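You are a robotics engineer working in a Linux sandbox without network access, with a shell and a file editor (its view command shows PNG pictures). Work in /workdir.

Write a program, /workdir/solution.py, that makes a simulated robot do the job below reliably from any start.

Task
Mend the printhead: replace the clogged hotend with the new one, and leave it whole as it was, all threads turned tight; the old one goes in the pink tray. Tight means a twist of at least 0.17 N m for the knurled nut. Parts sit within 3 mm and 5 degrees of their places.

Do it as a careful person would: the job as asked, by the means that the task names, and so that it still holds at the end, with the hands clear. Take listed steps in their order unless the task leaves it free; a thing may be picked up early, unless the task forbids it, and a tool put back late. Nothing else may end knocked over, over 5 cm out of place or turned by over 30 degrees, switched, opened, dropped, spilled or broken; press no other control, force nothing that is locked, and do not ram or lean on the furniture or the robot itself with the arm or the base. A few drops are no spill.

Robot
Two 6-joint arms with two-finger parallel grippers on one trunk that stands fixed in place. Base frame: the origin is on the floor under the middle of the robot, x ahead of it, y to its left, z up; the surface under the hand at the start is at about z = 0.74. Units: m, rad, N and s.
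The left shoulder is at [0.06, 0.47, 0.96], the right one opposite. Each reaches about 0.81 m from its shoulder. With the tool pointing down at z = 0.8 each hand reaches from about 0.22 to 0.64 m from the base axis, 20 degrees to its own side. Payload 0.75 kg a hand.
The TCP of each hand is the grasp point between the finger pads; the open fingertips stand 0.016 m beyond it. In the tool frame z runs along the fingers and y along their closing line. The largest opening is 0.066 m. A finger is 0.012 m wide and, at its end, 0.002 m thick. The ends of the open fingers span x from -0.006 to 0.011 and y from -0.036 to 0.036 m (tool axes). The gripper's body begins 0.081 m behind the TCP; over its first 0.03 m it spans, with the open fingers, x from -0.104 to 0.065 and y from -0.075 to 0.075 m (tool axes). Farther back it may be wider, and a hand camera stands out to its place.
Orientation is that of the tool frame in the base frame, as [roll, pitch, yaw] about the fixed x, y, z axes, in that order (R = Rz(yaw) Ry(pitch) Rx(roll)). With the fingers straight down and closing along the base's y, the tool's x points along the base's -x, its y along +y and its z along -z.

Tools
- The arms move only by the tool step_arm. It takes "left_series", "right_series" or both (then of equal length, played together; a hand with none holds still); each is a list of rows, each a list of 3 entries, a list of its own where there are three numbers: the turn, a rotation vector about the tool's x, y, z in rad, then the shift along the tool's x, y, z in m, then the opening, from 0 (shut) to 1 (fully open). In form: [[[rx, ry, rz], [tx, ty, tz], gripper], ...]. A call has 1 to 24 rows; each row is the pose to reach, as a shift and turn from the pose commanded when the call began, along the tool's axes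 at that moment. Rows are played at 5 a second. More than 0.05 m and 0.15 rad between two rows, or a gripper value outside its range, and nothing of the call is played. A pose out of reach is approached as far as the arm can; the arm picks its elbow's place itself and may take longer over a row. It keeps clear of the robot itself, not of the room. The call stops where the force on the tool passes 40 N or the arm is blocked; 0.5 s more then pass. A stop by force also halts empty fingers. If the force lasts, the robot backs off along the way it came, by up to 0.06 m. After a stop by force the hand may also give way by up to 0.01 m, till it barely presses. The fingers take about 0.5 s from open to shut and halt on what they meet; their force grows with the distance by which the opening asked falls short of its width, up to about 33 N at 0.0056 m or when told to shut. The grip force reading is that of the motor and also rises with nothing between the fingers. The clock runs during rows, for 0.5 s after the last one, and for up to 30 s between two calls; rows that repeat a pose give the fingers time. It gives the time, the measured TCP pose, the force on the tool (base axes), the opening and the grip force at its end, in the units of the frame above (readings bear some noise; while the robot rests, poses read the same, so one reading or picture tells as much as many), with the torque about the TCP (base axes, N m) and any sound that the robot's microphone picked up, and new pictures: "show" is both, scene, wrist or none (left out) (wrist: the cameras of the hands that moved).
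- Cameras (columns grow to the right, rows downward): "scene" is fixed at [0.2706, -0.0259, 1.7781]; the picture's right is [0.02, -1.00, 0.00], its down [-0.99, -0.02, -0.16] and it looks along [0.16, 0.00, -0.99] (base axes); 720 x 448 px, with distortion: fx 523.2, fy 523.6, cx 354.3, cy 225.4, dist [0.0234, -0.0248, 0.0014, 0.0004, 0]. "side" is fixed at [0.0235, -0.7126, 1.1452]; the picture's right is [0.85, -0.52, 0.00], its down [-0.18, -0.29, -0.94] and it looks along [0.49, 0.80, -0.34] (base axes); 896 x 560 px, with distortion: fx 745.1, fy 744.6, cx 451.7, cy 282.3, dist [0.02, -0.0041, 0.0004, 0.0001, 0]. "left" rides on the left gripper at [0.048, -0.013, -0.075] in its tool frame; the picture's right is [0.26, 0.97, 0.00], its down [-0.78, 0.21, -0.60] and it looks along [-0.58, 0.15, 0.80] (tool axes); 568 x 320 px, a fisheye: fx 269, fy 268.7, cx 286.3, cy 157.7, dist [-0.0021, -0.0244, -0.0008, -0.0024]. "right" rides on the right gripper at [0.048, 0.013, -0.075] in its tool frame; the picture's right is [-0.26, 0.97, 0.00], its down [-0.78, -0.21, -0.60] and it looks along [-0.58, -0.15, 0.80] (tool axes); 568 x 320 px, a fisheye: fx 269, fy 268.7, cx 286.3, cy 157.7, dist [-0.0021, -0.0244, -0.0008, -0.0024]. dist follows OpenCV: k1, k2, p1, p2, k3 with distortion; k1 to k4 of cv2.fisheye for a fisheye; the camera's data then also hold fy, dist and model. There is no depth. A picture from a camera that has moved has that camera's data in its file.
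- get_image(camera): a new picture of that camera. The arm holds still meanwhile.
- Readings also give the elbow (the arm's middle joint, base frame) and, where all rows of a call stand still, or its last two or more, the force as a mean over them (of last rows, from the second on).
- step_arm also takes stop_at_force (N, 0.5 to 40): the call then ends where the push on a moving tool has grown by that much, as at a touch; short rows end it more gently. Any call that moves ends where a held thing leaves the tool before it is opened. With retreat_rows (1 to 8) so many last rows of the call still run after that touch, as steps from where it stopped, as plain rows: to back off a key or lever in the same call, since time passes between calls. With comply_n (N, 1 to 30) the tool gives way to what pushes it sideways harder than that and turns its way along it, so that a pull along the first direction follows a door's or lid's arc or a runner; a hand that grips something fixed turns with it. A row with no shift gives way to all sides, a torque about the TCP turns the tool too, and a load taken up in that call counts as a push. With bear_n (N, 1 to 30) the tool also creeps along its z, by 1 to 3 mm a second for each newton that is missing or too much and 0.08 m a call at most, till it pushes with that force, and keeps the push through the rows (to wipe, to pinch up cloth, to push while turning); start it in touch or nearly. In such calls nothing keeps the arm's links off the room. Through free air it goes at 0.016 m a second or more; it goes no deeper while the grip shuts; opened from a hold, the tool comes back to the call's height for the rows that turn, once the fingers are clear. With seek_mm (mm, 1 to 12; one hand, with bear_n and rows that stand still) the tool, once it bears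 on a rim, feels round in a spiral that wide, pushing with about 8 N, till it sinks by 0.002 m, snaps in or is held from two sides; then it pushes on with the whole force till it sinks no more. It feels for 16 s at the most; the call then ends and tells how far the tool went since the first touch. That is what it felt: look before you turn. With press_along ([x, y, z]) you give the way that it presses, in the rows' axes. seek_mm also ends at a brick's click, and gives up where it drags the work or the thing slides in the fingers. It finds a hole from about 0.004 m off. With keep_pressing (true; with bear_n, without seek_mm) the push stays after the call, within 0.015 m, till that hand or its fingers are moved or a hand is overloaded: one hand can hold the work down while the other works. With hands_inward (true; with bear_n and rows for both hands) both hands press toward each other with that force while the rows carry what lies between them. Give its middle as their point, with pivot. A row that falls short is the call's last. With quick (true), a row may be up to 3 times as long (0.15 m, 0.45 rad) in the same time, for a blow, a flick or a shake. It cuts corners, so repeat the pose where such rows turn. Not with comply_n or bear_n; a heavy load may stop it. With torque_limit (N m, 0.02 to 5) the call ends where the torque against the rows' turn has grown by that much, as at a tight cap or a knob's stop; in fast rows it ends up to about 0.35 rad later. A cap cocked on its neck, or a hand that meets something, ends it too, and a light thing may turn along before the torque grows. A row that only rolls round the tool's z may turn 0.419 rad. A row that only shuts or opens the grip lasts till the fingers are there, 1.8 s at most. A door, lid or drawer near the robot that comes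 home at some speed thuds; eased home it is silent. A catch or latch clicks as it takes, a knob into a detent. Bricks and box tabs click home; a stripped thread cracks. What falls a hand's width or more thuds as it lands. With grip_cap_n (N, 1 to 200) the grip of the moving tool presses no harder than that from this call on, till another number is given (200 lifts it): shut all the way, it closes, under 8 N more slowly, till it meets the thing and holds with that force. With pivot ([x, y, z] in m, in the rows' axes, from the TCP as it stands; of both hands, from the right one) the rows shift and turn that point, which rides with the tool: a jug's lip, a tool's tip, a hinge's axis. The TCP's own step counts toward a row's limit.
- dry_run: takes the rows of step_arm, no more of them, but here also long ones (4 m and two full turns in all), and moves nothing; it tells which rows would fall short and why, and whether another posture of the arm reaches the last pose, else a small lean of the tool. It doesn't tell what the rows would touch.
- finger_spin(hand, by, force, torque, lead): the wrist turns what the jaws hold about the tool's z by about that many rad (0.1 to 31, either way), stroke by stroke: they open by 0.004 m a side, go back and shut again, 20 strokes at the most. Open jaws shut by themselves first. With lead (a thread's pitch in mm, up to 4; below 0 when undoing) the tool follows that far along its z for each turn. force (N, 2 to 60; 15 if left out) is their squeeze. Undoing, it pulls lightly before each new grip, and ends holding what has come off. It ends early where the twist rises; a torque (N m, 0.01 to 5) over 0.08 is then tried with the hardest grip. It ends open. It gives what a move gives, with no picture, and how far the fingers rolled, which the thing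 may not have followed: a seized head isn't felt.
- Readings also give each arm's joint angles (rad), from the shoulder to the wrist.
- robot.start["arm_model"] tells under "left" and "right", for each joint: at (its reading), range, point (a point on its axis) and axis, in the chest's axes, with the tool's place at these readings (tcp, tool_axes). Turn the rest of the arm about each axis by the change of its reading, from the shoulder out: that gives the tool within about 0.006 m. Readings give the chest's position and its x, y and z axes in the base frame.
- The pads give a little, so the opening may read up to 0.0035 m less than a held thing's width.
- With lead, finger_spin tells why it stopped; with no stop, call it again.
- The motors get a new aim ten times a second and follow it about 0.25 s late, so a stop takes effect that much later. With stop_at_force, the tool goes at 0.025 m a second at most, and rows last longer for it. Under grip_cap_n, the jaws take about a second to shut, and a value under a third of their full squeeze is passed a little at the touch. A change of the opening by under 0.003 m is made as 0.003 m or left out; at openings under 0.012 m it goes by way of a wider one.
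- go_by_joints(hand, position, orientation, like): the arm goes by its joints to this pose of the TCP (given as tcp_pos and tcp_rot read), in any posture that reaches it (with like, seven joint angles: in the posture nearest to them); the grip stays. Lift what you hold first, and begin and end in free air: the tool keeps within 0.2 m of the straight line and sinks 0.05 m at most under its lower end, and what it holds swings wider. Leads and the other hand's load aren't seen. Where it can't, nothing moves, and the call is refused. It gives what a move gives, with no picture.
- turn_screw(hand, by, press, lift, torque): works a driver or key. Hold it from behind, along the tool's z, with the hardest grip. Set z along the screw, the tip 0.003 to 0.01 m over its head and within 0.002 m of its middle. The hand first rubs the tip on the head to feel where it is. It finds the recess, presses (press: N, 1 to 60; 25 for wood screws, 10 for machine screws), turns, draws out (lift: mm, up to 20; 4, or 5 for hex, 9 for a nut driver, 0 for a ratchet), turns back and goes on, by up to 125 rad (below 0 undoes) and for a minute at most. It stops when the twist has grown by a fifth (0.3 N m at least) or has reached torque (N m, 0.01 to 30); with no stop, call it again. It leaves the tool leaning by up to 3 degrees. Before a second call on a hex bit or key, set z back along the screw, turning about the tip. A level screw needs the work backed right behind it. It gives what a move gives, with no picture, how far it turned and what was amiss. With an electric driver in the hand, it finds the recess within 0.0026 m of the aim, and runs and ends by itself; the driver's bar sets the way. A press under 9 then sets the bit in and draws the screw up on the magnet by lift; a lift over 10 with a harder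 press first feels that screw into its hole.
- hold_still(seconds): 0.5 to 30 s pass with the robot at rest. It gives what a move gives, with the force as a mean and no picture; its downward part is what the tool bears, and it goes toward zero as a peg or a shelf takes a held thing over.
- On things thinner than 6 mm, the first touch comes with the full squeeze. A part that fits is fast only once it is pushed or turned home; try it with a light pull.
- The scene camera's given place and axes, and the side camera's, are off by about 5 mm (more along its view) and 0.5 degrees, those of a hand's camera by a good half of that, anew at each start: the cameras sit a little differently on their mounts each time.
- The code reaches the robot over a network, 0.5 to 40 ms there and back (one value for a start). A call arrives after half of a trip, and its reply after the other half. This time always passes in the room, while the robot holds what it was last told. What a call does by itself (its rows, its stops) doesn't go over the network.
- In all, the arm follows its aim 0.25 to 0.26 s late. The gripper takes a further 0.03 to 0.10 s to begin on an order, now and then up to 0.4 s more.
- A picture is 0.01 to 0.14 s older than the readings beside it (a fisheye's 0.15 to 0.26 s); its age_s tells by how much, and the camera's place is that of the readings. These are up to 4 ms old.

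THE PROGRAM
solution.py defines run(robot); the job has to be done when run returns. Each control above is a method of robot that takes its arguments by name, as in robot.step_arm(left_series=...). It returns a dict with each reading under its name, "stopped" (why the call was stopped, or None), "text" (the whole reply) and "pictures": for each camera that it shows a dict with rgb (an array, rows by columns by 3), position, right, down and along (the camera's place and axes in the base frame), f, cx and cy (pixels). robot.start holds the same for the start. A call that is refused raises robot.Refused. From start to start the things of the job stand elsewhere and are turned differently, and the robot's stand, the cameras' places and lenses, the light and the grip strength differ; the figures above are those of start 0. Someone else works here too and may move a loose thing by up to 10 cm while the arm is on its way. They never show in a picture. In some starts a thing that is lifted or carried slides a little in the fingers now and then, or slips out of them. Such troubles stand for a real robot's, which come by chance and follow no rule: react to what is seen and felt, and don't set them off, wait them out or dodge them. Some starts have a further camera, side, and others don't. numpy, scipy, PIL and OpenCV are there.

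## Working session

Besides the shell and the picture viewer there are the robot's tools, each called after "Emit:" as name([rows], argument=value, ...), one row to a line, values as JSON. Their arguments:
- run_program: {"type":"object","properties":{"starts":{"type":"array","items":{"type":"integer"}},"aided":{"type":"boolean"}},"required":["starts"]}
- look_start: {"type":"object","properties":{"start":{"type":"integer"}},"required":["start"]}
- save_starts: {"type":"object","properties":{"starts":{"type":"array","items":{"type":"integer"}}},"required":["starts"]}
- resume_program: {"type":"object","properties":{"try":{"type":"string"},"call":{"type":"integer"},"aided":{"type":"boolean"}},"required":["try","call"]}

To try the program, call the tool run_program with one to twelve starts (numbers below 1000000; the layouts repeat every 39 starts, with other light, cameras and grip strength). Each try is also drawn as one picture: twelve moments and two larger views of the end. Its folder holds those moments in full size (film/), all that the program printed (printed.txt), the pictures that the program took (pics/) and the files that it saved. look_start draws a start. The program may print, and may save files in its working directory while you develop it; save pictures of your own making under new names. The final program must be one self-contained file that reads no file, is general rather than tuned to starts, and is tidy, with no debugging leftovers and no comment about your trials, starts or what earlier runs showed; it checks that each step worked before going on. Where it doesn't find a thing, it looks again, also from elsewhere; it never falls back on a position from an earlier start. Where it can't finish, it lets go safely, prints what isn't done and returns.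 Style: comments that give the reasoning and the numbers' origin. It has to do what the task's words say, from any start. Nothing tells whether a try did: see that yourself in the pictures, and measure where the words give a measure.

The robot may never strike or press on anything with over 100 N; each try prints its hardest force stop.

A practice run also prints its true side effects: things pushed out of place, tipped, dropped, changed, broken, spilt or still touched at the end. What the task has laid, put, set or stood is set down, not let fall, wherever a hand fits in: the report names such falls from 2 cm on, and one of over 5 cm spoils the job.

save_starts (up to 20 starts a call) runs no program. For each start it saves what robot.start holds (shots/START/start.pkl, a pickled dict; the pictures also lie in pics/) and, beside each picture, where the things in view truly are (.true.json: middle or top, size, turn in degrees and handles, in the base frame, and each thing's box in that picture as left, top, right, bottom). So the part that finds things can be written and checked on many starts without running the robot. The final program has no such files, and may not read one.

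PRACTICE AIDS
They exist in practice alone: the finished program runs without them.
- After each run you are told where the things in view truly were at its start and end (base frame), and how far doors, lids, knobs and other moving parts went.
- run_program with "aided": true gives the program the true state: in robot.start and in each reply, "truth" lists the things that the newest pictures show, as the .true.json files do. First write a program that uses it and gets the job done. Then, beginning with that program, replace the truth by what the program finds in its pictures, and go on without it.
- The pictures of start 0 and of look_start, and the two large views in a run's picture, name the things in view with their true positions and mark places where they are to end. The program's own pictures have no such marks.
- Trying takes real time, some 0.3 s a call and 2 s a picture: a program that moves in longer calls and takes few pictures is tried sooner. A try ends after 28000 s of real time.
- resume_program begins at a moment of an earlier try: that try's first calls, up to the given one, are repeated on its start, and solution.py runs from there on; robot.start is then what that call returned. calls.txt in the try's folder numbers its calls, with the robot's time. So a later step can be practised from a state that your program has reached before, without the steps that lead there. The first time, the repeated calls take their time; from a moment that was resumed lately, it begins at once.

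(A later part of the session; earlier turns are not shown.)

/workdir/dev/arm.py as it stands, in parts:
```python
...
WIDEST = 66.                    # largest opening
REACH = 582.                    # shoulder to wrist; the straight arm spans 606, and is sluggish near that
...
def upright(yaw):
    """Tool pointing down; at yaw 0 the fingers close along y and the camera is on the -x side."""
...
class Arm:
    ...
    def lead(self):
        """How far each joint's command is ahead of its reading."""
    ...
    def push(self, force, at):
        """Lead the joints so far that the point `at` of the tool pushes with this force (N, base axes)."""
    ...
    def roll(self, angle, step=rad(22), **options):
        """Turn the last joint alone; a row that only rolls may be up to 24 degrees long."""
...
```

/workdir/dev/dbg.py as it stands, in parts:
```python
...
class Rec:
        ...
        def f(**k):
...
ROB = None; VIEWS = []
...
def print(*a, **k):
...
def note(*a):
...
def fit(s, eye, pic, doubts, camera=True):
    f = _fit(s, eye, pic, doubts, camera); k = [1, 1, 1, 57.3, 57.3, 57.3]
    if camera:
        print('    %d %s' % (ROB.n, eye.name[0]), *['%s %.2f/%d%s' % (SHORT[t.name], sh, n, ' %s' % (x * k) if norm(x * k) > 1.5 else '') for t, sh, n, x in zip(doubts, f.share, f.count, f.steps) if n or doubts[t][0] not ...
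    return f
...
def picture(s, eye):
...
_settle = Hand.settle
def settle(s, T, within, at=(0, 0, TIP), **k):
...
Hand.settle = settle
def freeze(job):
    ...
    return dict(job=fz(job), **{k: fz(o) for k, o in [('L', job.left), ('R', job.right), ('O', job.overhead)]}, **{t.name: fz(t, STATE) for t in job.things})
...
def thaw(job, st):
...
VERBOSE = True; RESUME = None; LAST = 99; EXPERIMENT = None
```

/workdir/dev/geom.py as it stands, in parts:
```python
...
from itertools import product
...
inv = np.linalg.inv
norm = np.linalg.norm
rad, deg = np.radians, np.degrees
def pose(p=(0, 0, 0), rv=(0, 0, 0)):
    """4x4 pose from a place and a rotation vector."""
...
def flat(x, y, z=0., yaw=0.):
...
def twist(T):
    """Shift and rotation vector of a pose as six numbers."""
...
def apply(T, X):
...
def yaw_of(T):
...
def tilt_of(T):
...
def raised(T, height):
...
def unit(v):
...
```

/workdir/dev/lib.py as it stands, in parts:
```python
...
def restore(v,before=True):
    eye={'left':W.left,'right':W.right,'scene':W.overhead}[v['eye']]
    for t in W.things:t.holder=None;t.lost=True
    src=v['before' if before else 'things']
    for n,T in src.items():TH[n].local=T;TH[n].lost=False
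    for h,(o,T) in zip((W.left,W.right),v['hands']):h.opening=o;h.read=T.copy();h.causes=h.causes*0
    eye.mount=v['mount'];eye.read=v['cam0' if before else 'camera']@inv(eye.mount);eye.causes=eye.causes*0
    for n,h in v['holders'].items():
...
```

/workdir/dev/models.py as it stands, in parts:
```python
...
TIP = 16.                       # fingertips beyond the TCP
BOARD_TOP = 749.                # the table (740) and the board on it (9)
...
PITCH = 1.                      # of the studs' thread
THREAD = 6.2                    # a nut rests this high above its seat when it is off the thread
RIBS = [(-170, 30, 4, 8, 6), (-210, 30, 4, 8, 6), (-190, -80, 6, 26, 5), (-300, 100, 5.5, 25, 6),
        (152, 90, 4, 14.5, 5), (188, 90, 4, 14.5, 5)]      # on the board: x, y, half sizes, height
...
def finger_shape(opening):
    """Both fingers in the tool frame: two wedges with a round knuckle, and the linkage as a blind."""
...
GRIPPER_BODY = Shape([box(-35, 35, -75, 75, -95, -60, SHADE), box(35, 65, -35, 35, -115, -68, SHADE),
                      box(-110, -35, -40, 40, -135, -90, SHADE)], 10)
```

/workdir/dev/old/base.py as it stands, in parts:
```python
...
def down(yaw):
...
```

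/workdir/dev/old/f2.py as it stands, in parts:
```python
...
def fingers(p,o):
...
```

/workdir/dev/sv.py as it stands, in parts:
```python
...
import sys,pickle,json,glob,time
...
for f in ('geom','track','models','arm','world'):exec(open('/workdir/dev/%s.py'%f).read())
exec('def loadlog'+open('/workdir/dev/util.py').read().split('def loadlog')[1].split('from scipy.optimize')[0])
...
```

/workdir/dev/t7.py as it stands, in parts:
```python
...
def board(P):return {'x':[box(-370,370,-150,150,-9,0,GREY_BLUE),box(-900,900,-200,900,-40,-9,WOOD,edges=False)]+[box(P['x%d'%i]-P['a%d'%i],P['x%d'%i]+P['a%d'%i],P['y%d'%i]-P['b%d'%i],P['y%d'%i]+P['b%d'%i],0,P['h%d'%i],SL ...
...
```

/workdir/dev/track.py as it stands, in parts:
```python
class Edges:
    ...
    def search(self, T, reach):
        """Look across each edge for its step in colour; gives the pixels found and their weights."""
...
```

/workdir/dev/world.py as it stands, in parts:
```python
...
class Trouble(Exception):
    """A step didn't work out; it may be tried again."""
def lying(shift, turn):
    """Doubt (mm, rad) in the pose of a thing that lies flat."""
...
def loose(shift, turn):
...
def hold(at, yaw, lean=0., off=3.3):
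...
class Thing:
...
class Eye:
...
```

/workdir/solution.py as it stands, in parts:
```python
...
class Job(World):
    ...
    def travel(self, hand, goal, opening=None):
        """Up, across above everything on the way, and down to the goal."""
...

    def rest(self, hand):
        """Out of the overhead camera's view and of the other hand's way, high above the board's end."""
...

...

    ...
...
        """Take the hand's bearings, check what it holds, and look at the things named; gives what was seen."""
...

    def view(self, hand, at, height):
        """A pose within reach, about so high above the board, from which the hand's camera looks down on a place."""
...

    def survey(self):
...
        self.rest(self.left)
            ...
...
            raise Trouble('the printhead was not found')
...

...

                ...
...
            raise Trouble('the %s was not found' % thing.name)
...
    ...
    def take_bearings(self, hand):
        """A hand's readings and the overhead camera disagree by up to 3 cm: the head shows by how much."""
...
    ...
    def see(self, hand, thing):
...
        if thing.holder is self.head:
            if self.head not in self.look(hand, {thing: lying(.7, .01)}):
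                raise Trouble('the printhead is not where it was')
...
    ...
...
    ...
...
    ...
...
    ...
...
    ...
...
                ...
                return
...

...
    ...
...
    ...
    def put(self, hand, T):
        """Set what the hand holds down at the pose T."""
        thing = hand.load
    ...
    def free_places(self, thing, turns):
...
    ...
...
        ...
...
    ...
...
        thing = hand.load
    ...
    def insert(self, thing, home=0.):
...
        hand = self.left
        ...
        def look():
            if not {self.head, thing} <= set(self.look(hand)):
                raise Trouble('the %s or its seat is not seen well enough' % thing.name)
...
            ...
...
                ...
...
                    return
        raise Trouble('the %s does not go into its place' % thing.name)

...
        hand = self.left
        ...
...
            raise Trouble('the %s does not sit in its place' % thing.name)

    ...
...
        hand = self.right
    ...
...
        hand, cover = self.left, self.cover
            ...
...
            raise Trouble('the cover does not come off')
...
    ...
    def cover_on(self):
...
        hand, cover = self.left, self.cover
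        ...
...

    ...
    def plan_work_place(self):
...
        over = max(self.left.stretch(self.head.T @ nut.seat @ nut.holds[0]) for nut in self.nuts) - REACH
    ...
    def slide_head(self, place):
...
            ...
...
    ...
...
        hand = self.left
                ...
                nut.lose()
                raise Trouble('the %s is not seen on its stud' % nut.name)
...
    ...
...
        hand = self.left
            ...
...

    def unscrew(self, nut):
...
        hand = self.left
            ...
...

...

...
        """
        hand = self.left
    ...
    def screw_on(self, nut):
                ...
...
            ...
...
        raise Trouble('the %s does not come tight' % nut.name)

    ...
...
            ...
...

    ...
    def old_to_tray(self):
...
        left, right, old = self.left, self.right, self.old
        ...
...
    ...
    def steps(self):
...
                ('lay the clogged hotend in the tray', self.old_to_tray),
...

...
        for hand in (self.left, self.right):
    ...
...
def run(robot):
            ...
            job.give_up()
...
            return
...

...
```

```bash
cd /workdir/dev; cat > job.py <<'E'


# ---------------------------------------------------------------- the job

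STROKE = rad(316)               # of the last joint, which ends at 175 degrees either way
RISE = PITCH * STROKE / (2 * np.pi)
TALLEST = 76.                   # the head with its cover on


class Job(World):

    # ------------------------------------------------------------ moving

    def travel(self, hand, goal, opening=None):
        """Up, across above everything on the way, and down to the goal."""
        start, load = hand.T, hand.load
        carried = np.vstack([[(0, -35, TIP), (0, 35, TIP)]] + ([apply(load.local, load.shape.corners)] if load else []))
        hang = max(-(np.vstack([carried, GRIPPER_BODY.corners]) @ T[2, :3]).min() for T in (start, goal))
        a, way = start[:2, 3], (goal - start)[:2, 3]
        # A load is carried low, so that it wouldn't fall far. An empty hand keeps above all
        # things, wherever someone may have put them.
        top = BOARD_TOP + (8 if load or norm(way) < 25 else TALLEST - 8)
        wide = 150 if max(start[2, 2], goal[2, 2]) > -.8 else norm(carried[:, :2], axis=1).max() + 15
        for shape, T in self.obstacles(load, self.board):
            X = apply(T, shape.points[::4])
            beside = X[:, :2] - a - np.clip((X[:, :2] - a) @ way / (way @ way + 1e-9), 0, 1)[:, None] * way
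            top = np.max(X[norm(beside, axis=1) < wide, 2], initial=top)
        level = top + hang + (14 if load else 22)
        if start[2, 3] < level - 3:
            hand.go(raised(start, level - start[2, 3]))
        if goal[2, 3] < level - 3:
            hand.go(raised(goal, level - goal[2, 3]), opening)
        hand.go(goal, opening)

    def rest(self, hand):
        """Out of the overhead camera's view and of the other hand's way, high above the board's end."""
        T = pose((330, 480 if hand is self.left else -480, 1000)) @ upright(0)
        if norm(hand.miss(T)[:3]) > 40:
            self.travel(hand, T)

    def back_off(self, hand):
        """Off the work: up, and back along the fingers if they lean."""
        if hand.T[2, 3] < BOARD_TOP + 130:
            hand.go(raised(hand.T @ pose((0, 0, -15)), 15), step=8, free=False)
            if hand.T[2, 2] > -.85:
                hand.go(hand.T @ pose((0, 0, -80)))

    # ------------------------------------------------------------ looking

    def look(self, hand, doubts=()):
        """Take the hand's bearings, check what it holds, and look at the things named; gives what was seen."""
        wanted = {hand.load: loose(1.2, .03)} if hand.load and hand.load.holder is hand else {}
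        wanted.update(doubts)
        marks = {t: t.local for t in self.placed() if t.holder in (None, self.head) and t not in (self.head, self.board, *wanted)}
        doubts = {**{t: lying(.7, .01) if t.holder else lying(2, .02) for t in marks}, **wanted, self.board: lying(0, 0)}
        if not self.head.lost:
            doubts[self.head] = doubts.pop(self.head, lying(1.5, .015))
        self.pic = self.picture(hand)
        seen = self.observe(hand, self.pic, doubts, wanted)
        # The other things serve as landmarks, but a glimpse of them is not worth keeping.
        for thing, local in marks.items():
            thing.local = local
        return seen

    def view(self, hand, at, height):
        """A pose within reach, about so high above the board, from which the hand's camera looks down on a place."""
        toward = (hand.shoulder - at)[:2]
        # The camera is on the shoulder's side and looks outward past the fingertips, 22 degrees
        # off the tool's axis; leaning toward the shoulder brings the wrist nearer still.
        ahead = (height + 75) * np.tan(rad(22)) - 48
        for lean in (0, 10, 20, 30, 40):
            T = (flat(at[0], at[1], BOARD_TOP) @ upright(np.arctan2(toward[1], toward[0]) + np.pi)
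                 @ pose(rv=(0, -rad(lean), 0)) @ pose((ahead, 0, -height)))
            if hand.stretch(T) < REACH - 10:
                break
        return T

    def survey(self):
        """Find the head and its board from overhead, or else with the left hand's camera."""
        self.rest(self.left)
        self.rest(self.right)
        for eye in (self.overhead, self.left):
            if eye is self.left:
                self.left.go(self.view(eye, AHEAD, 280))
            self.head.lost = self.board.lost = True
            if self.search(eye, self.picture(eye), self.head, AHEAD, 350):
                # The head stands in the middle of its board.
                self.board.T, self.board.lost = self.head.T, False
                pic = self.picture(eye)
                if self.board in self.observe(eye, pic, {self.head: lying(6, .06), self.board: lying(10, .03)}):
                    break
        else:
            self.head.lost = self.board.lost = True
            raise Trouble('the printhead was not found')
        self.first_place = self.work_place = self.head.T
        for thing in (self.tray, self.new):
            self.search(eye, pic, thing, self.board.T[:3, 3], 380, share=.25)

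    def find(self, hand, thing):
        """Look for a lost thing: where it was last, where the overhead camera sees it, then all along the board."""
        def near(at):
            T = self.view(hand, at, 165 if thing in (self.head, self.tray) else 105)
            if hand.strain(T) > 1:
                return False
            self.travel(hand, T, None if hand.load else WIDEST)
            self.look(hand)
            return self.search(hand, self.pic, thing, at, 150)

        def from_overhead():
            self.rest(self.left)
            self.rest(self.right)
            eye = self.overhead
            eye.blur(loose(1.5, .002))
            pic = self.picture(eye)
            self.observe(eye, pic, {t: lying(0, 0) for t in (self.head, self.board) if not t.lost})
            found = self.search(eye, pic, thing, self.board.T[:3, 3], 400, share=.25)
            thing.lose()
            return found and near(thing.middle()[:3, 3])
        thing.lose()
        if not (near(thing.middle()[:3, 3]) or from_overhead()
                or any(near(apply(self.board.T, (x, y, 0))) for x in range(-280, 281, 140) for y in (-70, 70))):
            raise Trouble('the %s was not found' % thing.name)
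        if thing.seat is not None:
            self.in_seat(thing)

    def take_bearings(self, hand):
        """A hand's readings and the overhead camera disagree by up to 3 cm: the head shows by how much."""
        if not self.head.lost:
            self.travel(hand, self.view(hand, self.head.T[:3, 3], 165), WIDEST)
        if self.head.lost or self.head not in self.look(hand, {self.head: lying(3, .02)}):
            self.find(hand, self.head)

    def see(self, hand, thing):
        """Look at a thing near the fingers; it must be there, or somewhere in the picture."""
        if thing.holder is self.head:
            if self.head not in self.look(hand, {thing: lying(.7, .01)}):
                raise Trouble('the printhead is not where it was')
        elif thing not in self.look(hand, {thing: thing.doubt(4)}):
            thing.lose()
            if not self.search(hand, self.pic, thing, thing.middle()[:3, 3], 130):
                self.find(hand, thing)

    def off_seat(self, thing):
        return twist(inv(self.head.T @ thing.seat) @ thing.T)

    def in_seat(self, thing):
        """Whether a part sits in its place (a nut: anywhere on its stud). If so, it rides with the head."""
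        off, height, tilt = self.off_seat(thing), 0., rad(5)
        note('seat', thing.name, off)
        if thing in self.nuts:
            height, tilt = np.clip(off[2], 0, THREAD), rad(9)
            off[2:] = off[2] - height, tilt_of(thing.T), 0, 0
        if norm(off[:3]) > 2.8 or norm(off[3:]) > tilt:
            return False
        thing.holder, thing.local = self.head, raised(thing.seat, height)
        return True

    def on_head(self, thing):
        return (np.abs(apply(inv(self.head.T), thing.middle()[:3, 3])[:2]) < 95).all()

    # ------------------------------------------------------------ picking up and setting down

    def awkward(self, hand, T, opening, obstacles):
        """0 for a pose that is within easy reach and leaves the gripper room."""
        strain = hand.strain(T)
        return strain + (max(0, 2.5 - self.clearance(T, opening, obstacles)) / 3 if strain < 2 else 0)

    def best_hold(self, hand, thing, holds, gape, goals):
        """The first of the holds that does here and at one of the goals."""
        def cost(rank):
            T = thing.T @ holds[rank]
            here = hand.strain(T) if thing.holder is self.head else self.awkward(hand, T, gape, self.obstacles(thing))
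            there = min((hand.strain(goal @ holds[rank]) for goal in goals), default=0)
            # A nut is round: let the camera look toward the head.
            liking = T[:3, 0] @ unit((self.head.T - thing.T)[:3, 3]) + 1 if thing in self.nuts else rank // 2 + .3 * (rank % 2)
            return here + there + .12 * liking
        return holds[min(range(len(holds)), key=cost)]

    def approach(self, hand, thing, holds, gape, goals=()):
        """Bring the open fingers round a thing. Tells whether it still lay as it was thought to."""
        grip = self.best_hold(hand, thing, holds, gape, goals)
        above = grip @ pose((0, 0, -48))
        self.travel(hand, thing.T @ above, gape)
        self.see(hand, thing)
        # Where the fingers have little room, look once more just above the thing.
        for back in (14, 0) if thing in (self.old, self.new) else (0,):
            off = hand.miss(thing.T @ above)
            if norm(np.cross(off[:3], hand.T[:3, 2])) > 18 or norm(off[3:]) > .25:
                return False
            hand.go(thing.T @ grip @ pose((0, 0, -back)), step=12)
            self.see(hand, thing)
            if norm(hand.miss(thing.T @ grip @ pose((0, 0, -back)))[:3]) > 9:
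                self.back_off(hand)
                return False
            hand.settle(thing.T @ grip @ pose((0, 0, -back)), 1.3)
        return True

    def reach_for(self, hand, thing, goals=(), holds=None):
        for _ in range(5):
            if thing.lost:
                self.find(hand, thing)
            if tilt_of(thing.T) > rad(55):
                self.tip_over(hand, thing)
            elif self.approach(hand, thing, holds or thing.holds, thing.gape + 3 * (not self.on_head(thing)), goals):
                return
        raise Trouble('the %s is not lying still' % thing.name)

    def pick(self, hand, thing, goals=()):
        """Take a thing, and lift it slowly and straight off its guides or the board."""
        self.reach_for(hand, thing, goals)
        height = thing.entry + 10 if self.on_head(thing) else 12
        hand.take(thing, thing.width)
        hand.go(raised(hand.T, height), step=5, free=False)

    def tip_over(self, hand, thing):
        """Turn a thing that lies on its side so far that it falls flat when it is let go on the board."""
        if thing.tipping is None:
            raise Trouble('the %s lies on its side' % thing.name)
        holds, width, turn = thing.tipping
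        if not self.approach(hand, thing, [inv(thing.rests[1]) @ T for T in holds], width + 9):
            return
        hand.take(thing, width)
        hand.go(raised(hand.T, 15), step=5, free=False)
        self.look(hand)
        turned, long = hand.T @ pose(rv=turn) @ thing.local, np.argmax(thing.high - thing.low)
        lie = flat(0, 0, 0, long * np.pi / 2 - np.arctan2(turned[1, long], turned[0, long])) @ turned
        lie[:3, 3] += np.r_[(thing.shape.centre - apply(lie, thing.shape.centre))[:2], -apply(lie, thing.shape.corners)[:, 2].min()]
        places = [(T @ lie, lack + .02 * norm((T - thing.T)[:2, 3])) for T, lack in self.free_places(thing, rad(np.arange(0, 360, 45)))]
        T = self.best_place(hand, places)
        self.travel(hand, raised(T, 15) @ inv(thing.local))
        self.look(hand)
        hand.go(raised(T, 1) @ inv(thing.local), step=5, free=False)
        hand.release(width + 12)
        thing.lose()
        self.back_off(hand)

    def put(self, hand, T):
        """Set what the hand holds down at the pose T."""
        thing = hand.load
        self.travel(hand, raised(T, 20) @ inv(thing.local))
        self.look(hand)
        # The arm gives by about 2 mm before its weight is off the thing.
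        hand.go(raised(T, -2) @ inv(thing.local), step=8, free=False)
        hand.release(thing.gape + 3)
        thing.T = T @ flat(*twist(inv(T) @ thing.T)[:2])
        hand.go(raised(hand.T, 26), step=15)
        self.see(hand, thing)

    def free_places(self, thing, turns):
        """Poses on the board for a thing, with how much room (mm) each lacks for it and for the fingers."""
        boxes = [(self.board.T, (x - a, y - b), (x + a, y + b), 14) for x, y, a, b, _ in RIBS]
        boxes.append((self.work_place, self.head.low, self.head.high, 27))
        for other in self.placed():
            if other.holder is None and other not in (thing, self.board):
                gap = 45 if other is self.new else 35 if self.cover in (thing, other) else 27
                boxes.append((other.T, other.low, other.high, gap))
        taken, wanted = [], []
        for T, low, high, gap in boxes:
            points = list(product(*(np.linspace(a, b, int((b - a) / 10) + 2) for a, b in zip(low[:2], high[:2])), [0]))
            taken.append(apply(inv(self.board.T) @ T, points)[:, :2])
            wanted.append(np.full(len(points), gap))
        taken, wanted = np.vstack(taken), np.concatenate(wanted)
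        middles = np.mgrid[-350:351:10, -130:91:10].reshape(2, -1).T
        half = (thing.high - thing.low)[:2] / 2
        for turn in turns:
            R = flat(0, 0, 0, turn)[:2, :2]
            gaps = norm(np.maximum(np.abs((taken @ R)[None] - (middles @ R)[:, None]) - half, 0), axis=2)
            lack = np.maximum((wanted - gaps).max(1), 0)
            fits = (np.abs(middles) + np.abs(R) @ half < (362, 142)).all(1) & (gaps.min(1) > 4)
            for xy, short in zip(middles[fits], lack[fits]):
                yield self.board.T @ flat(*xy, 0, turn) @ flat(*-thing.shape.centre[:2]), short

    def best_place(self, hand, places):
        """Of poses with their costs, the one that is best if reach and room for the gripper count too."""
        thing, best, least = hand.load, None, np.inf
        grip, obstacles = inv(thing.local), self.obstacles(thing)
        places = [(T, cost + max(0, hand.stretch(T @ grip) - REACH + 10)) for T, cost in places]
        for T, cost in sorted(places, key=lambda place: place[1])[:500]:
            if cost > least:
                break
            cost += 30 * self.awkward(hand, T @ grip, thing.gape + 3, obstacles)
            if cost < least:
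                best, least = T, cost
        if best is None:
            raise Trouble('there is no room for the %s' % thing.name)
        note('place', thing.name, least, twist(inv(self.board.T) @ best))
        return best

    def park(self, hand):
        """Set what the hand holds aside on the board: near the head, and turned no more than need be."""
        thing = hand.load
        self.look(hand)
        turn = yaw_of(inv(self.board.T) @ thing.T)
        places = [(T, lack + .03 * norm((T - self.head.T)[:2, 3]) + 2 * abs(yaw_of(inv(thing.T) @ T)))
                  for T, lack in self.free_places(thing, turn + rad([0, 90, -90]))]
        self.put(hand, self.best_place(hand, places))

    # ------------------------------------------------------------ taking off and putting on

    def take_off(self, thing):
        hand = self.left
        if thing.lost:
            self.find(hand, thing)
        if thing.holder is self.head and thing is self.cover:
            self.pull_cover()
        elif thing.holder is self.head and thing in self.nuts:
            self.unscrew(thing)
        elif self.on_head(thing):
            self.pick(hand, thing)
        if hand.load is not None:
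            self.plan_work_place()
            self.park(hand)

    def insert(self, thing, home=0.):
        """Fetch a part and bring it down over its guides, till it is `home` above its seat."""
        hand = self.left

        def aim(height, aside=(0, 0)):
            return self.head.T @ pose((*aside, height)) @ thing.seat @ inv(thing.local)

        def look():
            if not {self.head, thing} <= set(self.look(hand)):
                raise Trouble('the %s or its seat is not seen well enough' % thing.name)
        self.pick(hand, thing, [self.head.T @ thing.seat])
        self.travel(hand, aim(thing.entry + 20))
        look()
        for attempt in range(7):
            if self.awkward(hand, aim(home), thing.gape, self.obstacles(*self.parts, self.new)) > 1.5:
                raise Trouble('the %s has turned too far in the fingers' % thing.name)
            # The guides leave about 1 mm of play. After two straight tries, feel round the aim.
            aside = (attempt > 1) * .9 * np.array([np.cos(2.5 * attempt), np.sin(2.5 * attempt)])
            hand.go(aim(thing.entry + 4, aside), step=8)
            look()
            hand.settle(aim(thing.entry + 3, aside), .6, thing.local[:3, 3], height=1.5, tries=6)
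            hand.go(aim(max(thing.entry - 6, home - 2), aside), step=2.5, free=False)
            note('insert', attempt, self.off_seat(thing))
            if self.off_seat(thing)[2] < max(thing.entry - 3, home + .5):
                if thing.entry - home > 6:
                    hand.go(aim(home - 2), step=4, free=False)
                look()
                off = self.off_seat(thing)
                note('inserted', off)
                if off[2] < home + 2.3 and norm(off[:2]) < 3.2 and tilt_of(thing.T) < rad(6):
                    return
        raise Trouble('the %s does not go into its place' % thing.name)

    def let_go_in_place(self, thing):
        """Let go of a part, and see from above that it sits in its place."""
        hand = self.left
        hand.press(0)
        hand.release(thing.gape)
        hand.go(raised(hand.T, 24), step=12)
        if not {self.head, thing} <= set(self.look(hand, {thing: loose(1.5, .04)})):
            thing.lose()
        if thing.lost or not self.in_seat(thing):
            raise Trouble('the %s does not sit in its place' % thing.name)

    def put_on(self, thing):
        if thing.lost:
            self.find(self.left, thing)
        if thing.holder is not self.head:
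            self.insert(thing)
            self.let_go_in_place(thing)

    # ------------------------------------------------------------ the cover

    def hold_head_down(self, pull):
        """Press on a free corner of the head's block with the shut right hand, clear of the left one at `pull`."""
        hand = self.right
        others = self.obstacles(self.head) + [(shape, raised(pull, z)) for z in (0, 30)
                                              for shape in (finger_shape(self.cover.gape), GRIPPER_BODY)]

        def stance(bearing, lean, roll, up=0., back=0.):
            return (self.head.T @ flat(49, -38, 28 + up, rad(bearing)) @ pose(rv=(0, rad(lean), 0))
                    @ upright(np.pi - rad(roll)) @ pose((-3.3, 0, -TIP - back)))

        def cost(angles):
            T = stance(*angles)
            return hand.strain(T) + max(0, 12 - self.clearance(T, 0., others)) / 8 + angles[1] / 100
        angles = min(product((-30, -45, -60, -75), (38, 45, 52, 60), (-90, -45, 0)), key=cost)
        note('stance', angles, cost(angles))
        # Shut fingers hide half of the picture, so the looks are taken with open ones, from a little way off.
        self.travel(hand, stance(*angles, 40, 60), WIDEST)
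        self.see(hand, self.duct)
        hand.go(stance(*angles, 22, 25), 40, step=15)
        self.see(hand, self.duct)
        hand.set_fingers(0)
        hand.go(stance(*angles, 6), step=10)
        hand.settle(stance(*angles, 5), 2.)
        hand.go(stance(*angles, -3), step=3, free=False)
        for force in (10, 20):
            hand.press(force)

    def pull_cover(self):
        """The cover's snaps hold up to 25 N and the head weighs about 11 N, so the other hand holds that down."""
        hand, cover = self.left, self.cover
        self.travel(hand, self.view(hand, apply(self.head.T, (-200, 0, 0)), 190))
        self.take_bearings(self.right)
        # The left hand leans away from the right one.
        grip = hold((12, 0, 33.5), 180, 25)
        self.hold_head_down(cover.T @ grip)
        self.reach_for(hand, cover, holds=[grip])
        hand.take(cover, cover.width)
        before, hand.sounds = hand.T, []
        for force in range(4, 33, 3):
            if force == 16 and self.right.force[2] < 30:
                self.right.press(25)
            hand.press(-force)
            note('pull', force, hand.force, hand.T[2, 3] - before[2, 3], self.right.force)
            if hand.sounds or hand.T[2, 3] > before[2, 3] + 14:
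                break
        hand.go(raised(before, 14), step=5, free=False)
        if not ({self.head, cover} <= set(self.look(hand, {cover: loose(2, .07)})) and self.off_seat(cover)[2] > 7):
            hand.go(before, step=5, free=False)
            raise Trouble('the cover does not come off')
        hand.go(raised(before, 30), step=8)
        self.back_off(self.right)
        self.rest(self.right)

    def cover_on(self):
        """Unpressed, the cover rests about 3 mm above its seat: push harder till it is heard to snap."""
        hand, cover = self.left, self.cover
        if cover.lost:
            self.find(hand, cover)
        hand.sounds = []
        if cover.holder is self.head:
            self.reach_for(hand, cover)
            hand.take(cover, cover.width)
        else:
            self.insert(cover, 2.)
        for force in range(3, 31, 3):
            pushed = hand.push((0, 0, -force), (3.3, 0, TIP))
            self.snapped |= any('snap' in sound for sound in hand.sounds)
            note('press', force, hand.force, self.off_seat(cover))
            if not pushed or hand.force[2] > (20 if self.snapped else 35):
                break
        self.let_go_in_place(cover)
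        if not self.snapped:
            raise Trouble('the cover has not snapped in')

    # ------------------------------------------------------------ the nuts

    def plan_work_place(self):
        """Where the head has to stand for the left hand to be upright over both nuts."""
        over = max(self.left.stretch(self.head.T @ nut.seat @ nut.holds[0]) for nut in self.nuts) - REACH
        toward = unit((self.left.shoulder - self.head.T[:3, 3]) * (1, 1, 0))
        self.work_place = pose(toward * (over + 5 if over > 8 else 0)) @ self.head.T

    def slide_head(self, place):
        """Draw the head along the board by its bar, which sits on the studs."""
        hand, bar, head = self.left, self.bar, self.head
        for _ in range(3):
            if norm((place - head.T)[:2, 3]) < 8 and abs(yaw_of(inv(place) @ head.T)) < rad(6):
                return
            self.reach_for(hand, bar, [place @ bar.seat])
            hand.take(bar, bar.width, fixed=True)
            grip = inv(head.T) @ hand.T
            hand.go(place @ grip, step=4, free=False)
            # The arm trails under the head's friction: ask for as much again as is lacking.
            hand.go(pose(hand.miss(place @ grip)[:3] * (1, 1, 0)) @ place @ grip, step=3, free=False)
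            hand.press(0)
            T = hand.T @ inv(grip)
            head.T = flat(*T[:2, 3], BOARD_TOP, yaw_of(T))
            hand.release(bar.gape)
            hand.go(raised(hand.T, 30), step=12)
            if head not in self.look(hand, {head: lying(3, .04)}):
                raise Trouble('the printhead is not where it was drawn')
            note('slid', twist(inv(place) @ head.T))

    def height(self, nut):
        return nut.local[2, 3] - nut.seat[2, 3]

    def set_height(self, nut, height):
        nut.holder, nut.local = self.head, raised(nut.seat, np.clip(height, 0, THREAD))

    def regrip(self, nut, sense, measure):
        """Wind the open hand to where a stroke of this sense begins, and grip the nut; `measure` its height first."""
        hand = self.left
        hand.check(hand.roll(hand.q[5] - sense * STROKE / 2))
        if measure:
            seen = self.look(hand, {nut: np.array([.8, .8, 1.2, 0, 0, 0]), self.head: lying(2, .04)})
            note('nut', nut.local[:3, 3], 'head', twist(inv(self.first_place) @ self.head.T))
            if self.head not in seen or nut not in seen or not self.in_seat(nut):
                nut.lose()
                raise Trouble('the %s is not seen on its stud' % nut.name)
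        T = nut.T @ nut.holds[0]
        T = T @ flat(0, 0, 0, yaw_of(inv(T) @ hand.T))
        if norm(hand.miss(T, (0, 0, TIP))[:3] * (1, 1, .6)) > 1.6:
            hand.settle(T, .9)
        hand.take(nut, nut.width, fixed=True)

    def loosen(self):
        """Break a nut loose. If the twist doesn't fall off, the light head turns along: press it down harder."""
        hand = self.left
        for force in (4, 10, 16):
            hand.press(force)
            hand.check(hand.roll(-rad(24), rad(3)))
            note('loosen', force, hand.torque, deg(hand.lead()[5]), hand.force)
            if abs(hand.torque) < .22:
                return
            hand.check(hand.roll(rad(22), rad(3)))
        raise Trouble('a nut does not come loose')

    def unscrew(self, nut):
        """Stroke by stroke till the nut is seen to be at the thread's end; then one more, and lift it."""
        hand = self.left
        self.plan_work_place()
        self.slide_head(self.work_place)
        self.reach_for(hand, nut)
        for stroke in range(13):
            measure = stroke == 1 or self.height(nut) > THREAD - 1.2
            self.regrip(nut, -1, measure)
            last = self.height(nut) > THREAD - (.7 if stroke < 8 else 1.5)
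            if stroke == 0:
                self.loosen()
            # A slight pull lets the hand rise with the nut.
            hand.press(-.5)
            hand.check(hand.roll(hand.q[5] - STROKE / 2))
            self.set_height(nut, self.height(nut) + RISE)
            if last:
                before = hand.T
                nut.hand_to(hand)
                hand.go(raised(before, 6), step=3, free=False)
                seen = self.look(hand)
                note('lifted', self.off_seat(nut))
                if self.head in seen and self.off_seat(nut)[2] > THREAD + 2.5:
                    hand.go(raised(before, 16), step=5, free=False)
                    return
                hand.go(before, step=3, free=False)
                self.set_height(nut, THREAD - RISE)
            hand.press(0)
            hand.release(nut.gape)
        raise Trouble('the %s does not come off' % nut.name)

    def tighten(self, force):
        """A slow stroke, pressing the head down with a force. Tells whether the nut came tight.

        The twist is read from the motor, so it holds the joint's friction too, about 0.06 N m. The
        aim is 0.3 N m beyond that, well over the 0.17 that are asked.
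        """
        hand = self.left
        while hand.q[5] > rad(5) - STROKE / 2:
            hand.press(force)
            if hand.roll(min(rad(69), hand.q[5] + STROKE / 2), rad(3), torque_limit=.1):
                self.friction += .2 * (hand.torque - self.friction)
                note('slow', deg(hand.q[5]), deg(hand.lead()[5]), hand.torque)
                continue
            hand.check(True)
            note('stop', deg(hand.q[5]), hand.torque)
            hand.press(force)
            twists = [0.]
            while len(twists) < 13 and hand.q[5] > -rad(170):
                hand.check(hand.roll(rad(2)))
                twists.append(hand.torque - self.friction)
                note('tight', deg(hand.q[5]), deg(hand.lead()[5]), hand.torque, hand.force)
                if np.mean(twists[-2:]) > .3:
                    return True
                if len(twists) > 5 and np.mean(twists[-3:]) < .08:
                    break
            else:
                # The fingers slip, or the head turns along.
                return np.mean(twists[-4:]) > .24
        return False

    def screw_on(self, nut):
        hand = self.left
        if nut.lost:
            self.find(hand, nut)
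        if nut.holder is self.head:
            self.reach_for(hand, nut)
        else:
            self.plan_work_place()
            self.slide_head(self.work_place)
            self.insert(nut, THREAD)
            hand.press(0)
            hand.release(nut.gape)
            self.set_height(nut, THREAD)
        slow = 0
        for stroke in range(12):
            # A fast stroke can't be stopped in time, so it is made only well short of the seat.
            self.regrip(nut, 1, stroke in (0, 2) or self.height(nut) < 2.4)
            if self.height(nut) > 2:
                hand.press(3 if self.height(nut) > THREAD - 1.5 else .5)
                hand.check(hand.roll(STROKE))
            elif self.tighten(3 + 3 * min(slow, 4)):
                hand.press(0)
                hand.release(nut.gape)
                self.set_height(nut, 0)
                hand.go(raised(hand.T, 20), step=12)
                if nut not in self.look(hand, {nut: loose(1.2, .02), self.head: lying(2, .04)}) or not self.in_seat(nut) or self.height(nut) > 2:
                    raise Trouble('the %s is tight, but not down on the bar' % nut.name)
                return self.set_height(nut, 0)
            else:
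                slow += 1
            self.set_height(nut, self.height(nut) - RISE)
            hand.press(0)
            hand.release(nut.gape)
        raise Trouble('the %s does not come tight' % nut.name)

    # ------------------------------------------------------------ the hotends

    def check_new(self):
        """See closely how the new hotend lies, and lay it flat while the board has room for that."""
        self.take_bearings(self.left)
        for _ in range(4):
            self.find(self.left, self.new)
            if tilt_of(self.new.T) < rad(55):
                return
            self.tip_over(self.left, self.new)
        raise Trouble('the new hotend does not lie flat')

    def tray_places(self):
        toward = unit((self.right.shoulder - self.tray.T[:3, 3]) * (1, 1, 0))
        return [(pose(toward * shift) @ self.tray.T @ flat(0, 0, 4, rad(a)) @ flat(*-self.old.shape.centre[:2]), shift / 10)
                for shift in (0, 14) for a in range(0, 360, 30)]

    def old_to_tray(self):
        """The tray is beyond the left hand's reach: it lays the clogged hotend where the right one can take it."""
        left, right, old = self.left, self.right, self.old

        def stretch_at(T):
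            return min(max(0, right.stretch(T @ grip) - REACH + 10) + rank // 2 for rank, grip in enumerate(old.holds))
        if old.lost:
            self.rest(left if old.T[1, 3] < 0 else right)
            self.find(right if old.T[1, 3] < 0 else left, old)
        if self.on_head(old) or stretch_at(old.T) > 25:
            self.rest(right)
            self.pick(left, old)
            self.look(left)
            toward = right.shoulder - self.board.T[:3, 3]
            turns = np.arctan2(toward[1], toward[0]) - yaw_of(self.board.T) + rad([0, 90, 180, 270])
            self.put(left, self.best_place(left, [(T, lack + stretch_at(T)) for T, lack in self.free_places(old, turns)
                                                  if lack < 15 and left.stretch(T @ inv(old.local)) < REACH + 15]))
        self.rest(left)
        if self.tray.lost:
            self.find(right, self.tray)
        if not self.in_tray():
            self.pick(right, old, [T for T, _ in self.tray_places()[::2]])
            self.travel(right, self.view(right, self.tray.T[:3, 3], 100))
            self.see(right, self.tray)
            self.put(right, self.best_place(right, [(T, cost + abs(yaw_of(inv(old.T) @ T))) for T, cost in self.tray_places()]))
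        if not self.in_tray():
            raise Trouble('the clogged hotend is not in the tray')
        self.rest(right)

    def in_tray(self):
        return (np.abs(apply(inv(self.tray.T) @ self.old.T, self.old.shape.corners)) < (58, 56, 32)).all()

    # ------------------------------------------------------------ the whole

    def finish(self):
        self.take_bearings(self.left)
        self.rest(self.left)
        self.rest(self.right)

    def steps(self):
        return [('find the printhead', self.survey),
                ('find the new hotend', self.check_new),
                *[('take the %s off' % part.name, partial(self.take_off, part)) for part in (self.cover, self.duct, *self.nuts, self.bar)],
                ('lay the clogged hotend in the tray', self.old_to_tray),
                *[('put the %s in' % part.name, partial(self.put_on, part)) for part in (self.new, self.bar)],
                *[('tighten the %s' % nut.name, partial(self.screw_on, nut)) for nut in self.nuts],
                ('slide the head back to its place', lambda: self.slide_head(self.first_place)),
                ('put the fan duct on', partial(self.put_on, self.duct)),
                ('snap the cover on', self.cover_on),
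                ('take the hands clear', self.finish)]

    def free_hands(self):
        """Leave a part that is on its guides there, set any other down, and get off the work."""
        for hand in (self.left, self.right):
            thing = hand.load
            if thing is not None:
                off = self.off_seat(thing)
                if thing.holder is self.head or (norm(off[:2]) < 4 and off[2] < thing.entry - 2):
                    hand.press(0)
                    hand.release(thing.gape)
                    thing.lost = thing.holder is not self.head
            self.back_off(hand)
        for hand in (self.right, self.left):
            if hand.load is not None:
                self.park(hand)
            if hand is self.right:
                self.rest(hand)

    def attempt(self, step):
        """Do a step; after trouble, free the hands, take new bearings and go on from what is seen."""
        for again in range(5):
            try:
                if again and not self.board.lost:
                    self.free_hands()
                    self.take_bearings(self.left)
                return step()
            except (Trouble, self.left.robot.Refused) as error:
                trouble = error
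                note('!!', trouble)
        raise trouble

    def give_up(self):
        for _ in range(3):
            with suppress(Trouble, self.left.robot.Refused):
                self.free_hands()
                return self.rest(self.left)

    friction, snapped = .06, False


def run(robot):
    job = Job(robot)
    steps = job.steps()
    for i, (_, step) in enumerate(steps):
        try:
            job.attempt(step)
        except (Trouble, robot.Refused) as trouble:
            job.give_up()
            print('Stopped, because %s. Not done: %s.' % (trouble, '; '.join(what for what, _ in steps[i:])))
            return
    print('The printhead is mended.')
E
python3 - <<'E'
g=open('geom.py').read()
g=g.replace("from functools import lru_cache","from contextlib import suppress\nfrom functools import lru_cache, partial")
open('geom.py','w').write(g)
m=open('models.py').read()
m=m.replace("PITCH = 1. ","AHEAD = np.array([450, 100, BOARD_TOP])     # the middle of the table before the robot\nPITCH = 1. ")
open('models.py','w').write(m)
d=open('dbg.py').read()
d=d.replace("STATE = ('holder', 'local', 'turned', 'done', 'height')","STATE = ('holder', 'local', 'lost')")
d=d.replace("def settle(s, T, within, at=(0, 0, TIP), **k):\n    n = ROB.n; m = s.miss(T, at); ok = _settle(s, T, within, at, **k)\n    if VERBOSE or not ok: note('settle', ROB.n - n, ok, m, s.miss(T, at))\n    return ok",
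"def settle(s, T, within, at=(0, 0, TIP), **k):\n    n = ROB.n; m = s.miss(T, at); _settle(s, T, within, at, **k)\n    if ROB.n > n: note('settle', ROB.n - n, m, s.miss(T, at))")
d=d.replace("    if VERBOSE or any(","    if camera or any(").replace("if camera or any(sh < .45 and n > 20 for sh, n in zip(f.share, f.count)):","if camera:")
d=d.replace("'| cam %.1f %.1f' % (norm(f.steps[-1][:3]), 57.3 * norm(f.steps[-1][3:])))","'| cam %.1f %.1f w %.2f m %.0f' % (norm(f.steps[-1][:3]), 57.3 * norm(f.steps[-1][3:]), f.whole, f.merit))")
open('dbg.py','w').write(d)
l=open('lib.py').read()
l=l.replace("t.holder=None;t.local=None","t.holder=None;t.lost=True").replace("TH[n].local=T","TH[n].local=T;TH[n].lost=False").replace("h.T=T","h.causes=h.causes*0").replace("eye.T=eye.read","eye.causes=eye.causes*0")
open('lib.py','w').write(l)
s=open('sv.py').read().replace("for f in ('geom'","note=lambda *a:None\nfor f in ('geom'")
open('sv.py','w').write(s)
E
./build ""; cd ..
```

```text
(no output)
```

```bash
cd /workdir; ls; ls dev dev/old; wc -l dev/*.py; ls runs | tail -30
```

```text
__pycache__
crop.py
dev
pics
runs
shots
solution.py
start0
v
dev:
arm.py
build
dbg.py
geom.py
job.py
lib.py
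models.py
old
st.py
sv.py
t2.py
t3.py
t5.py
t6.py
t7.py
track.py
util.py
world.py

dev/old:
PA.pkl
PH.pkl
an1.py
an2.py
an3.py
an4.py
an5.py
an6.py
arm0.py
base.py
e1.py
e10.py
e2.py
e3.py
e4.py
e5.py
e6.py
e7.py
e8.py
e9.py
f1.py
f2.py
f3.py
f4.py
f5.py
f6.py
f7.py
job.py
kin.py
m1.py
mk
model0.py
plot.py
rec.py
show.py
t1.py
t4.py
track.py
world.py
xp.py
   173 dev/arm.py
    95 dev/dbg.py
   211 dev/geom.py
   717 dev/job.py
    17 dev/lib.py
   119 dev/models.py
    10 dev/st.py
    19 dev/sv.py
     9 dev/t2.py
    18 dev/t3.py
     3 dev/t5.py
    27 dev/t6.py
    31 dev/t7.py
   101 dev/track.py
    60 dev/util.py
   493 dev/world.py
  2103 total
003_start0
004_start8
005_start8
006_start8
007_start8
008_start8
009_start8
010_start8
011_start8
012_start8
013_start8
014_start8
015_start8
016_start8
017_start8
018_start8
019_start8
020_start8
021_start8
022_start8
023_start8
024_start8
025_start8
```

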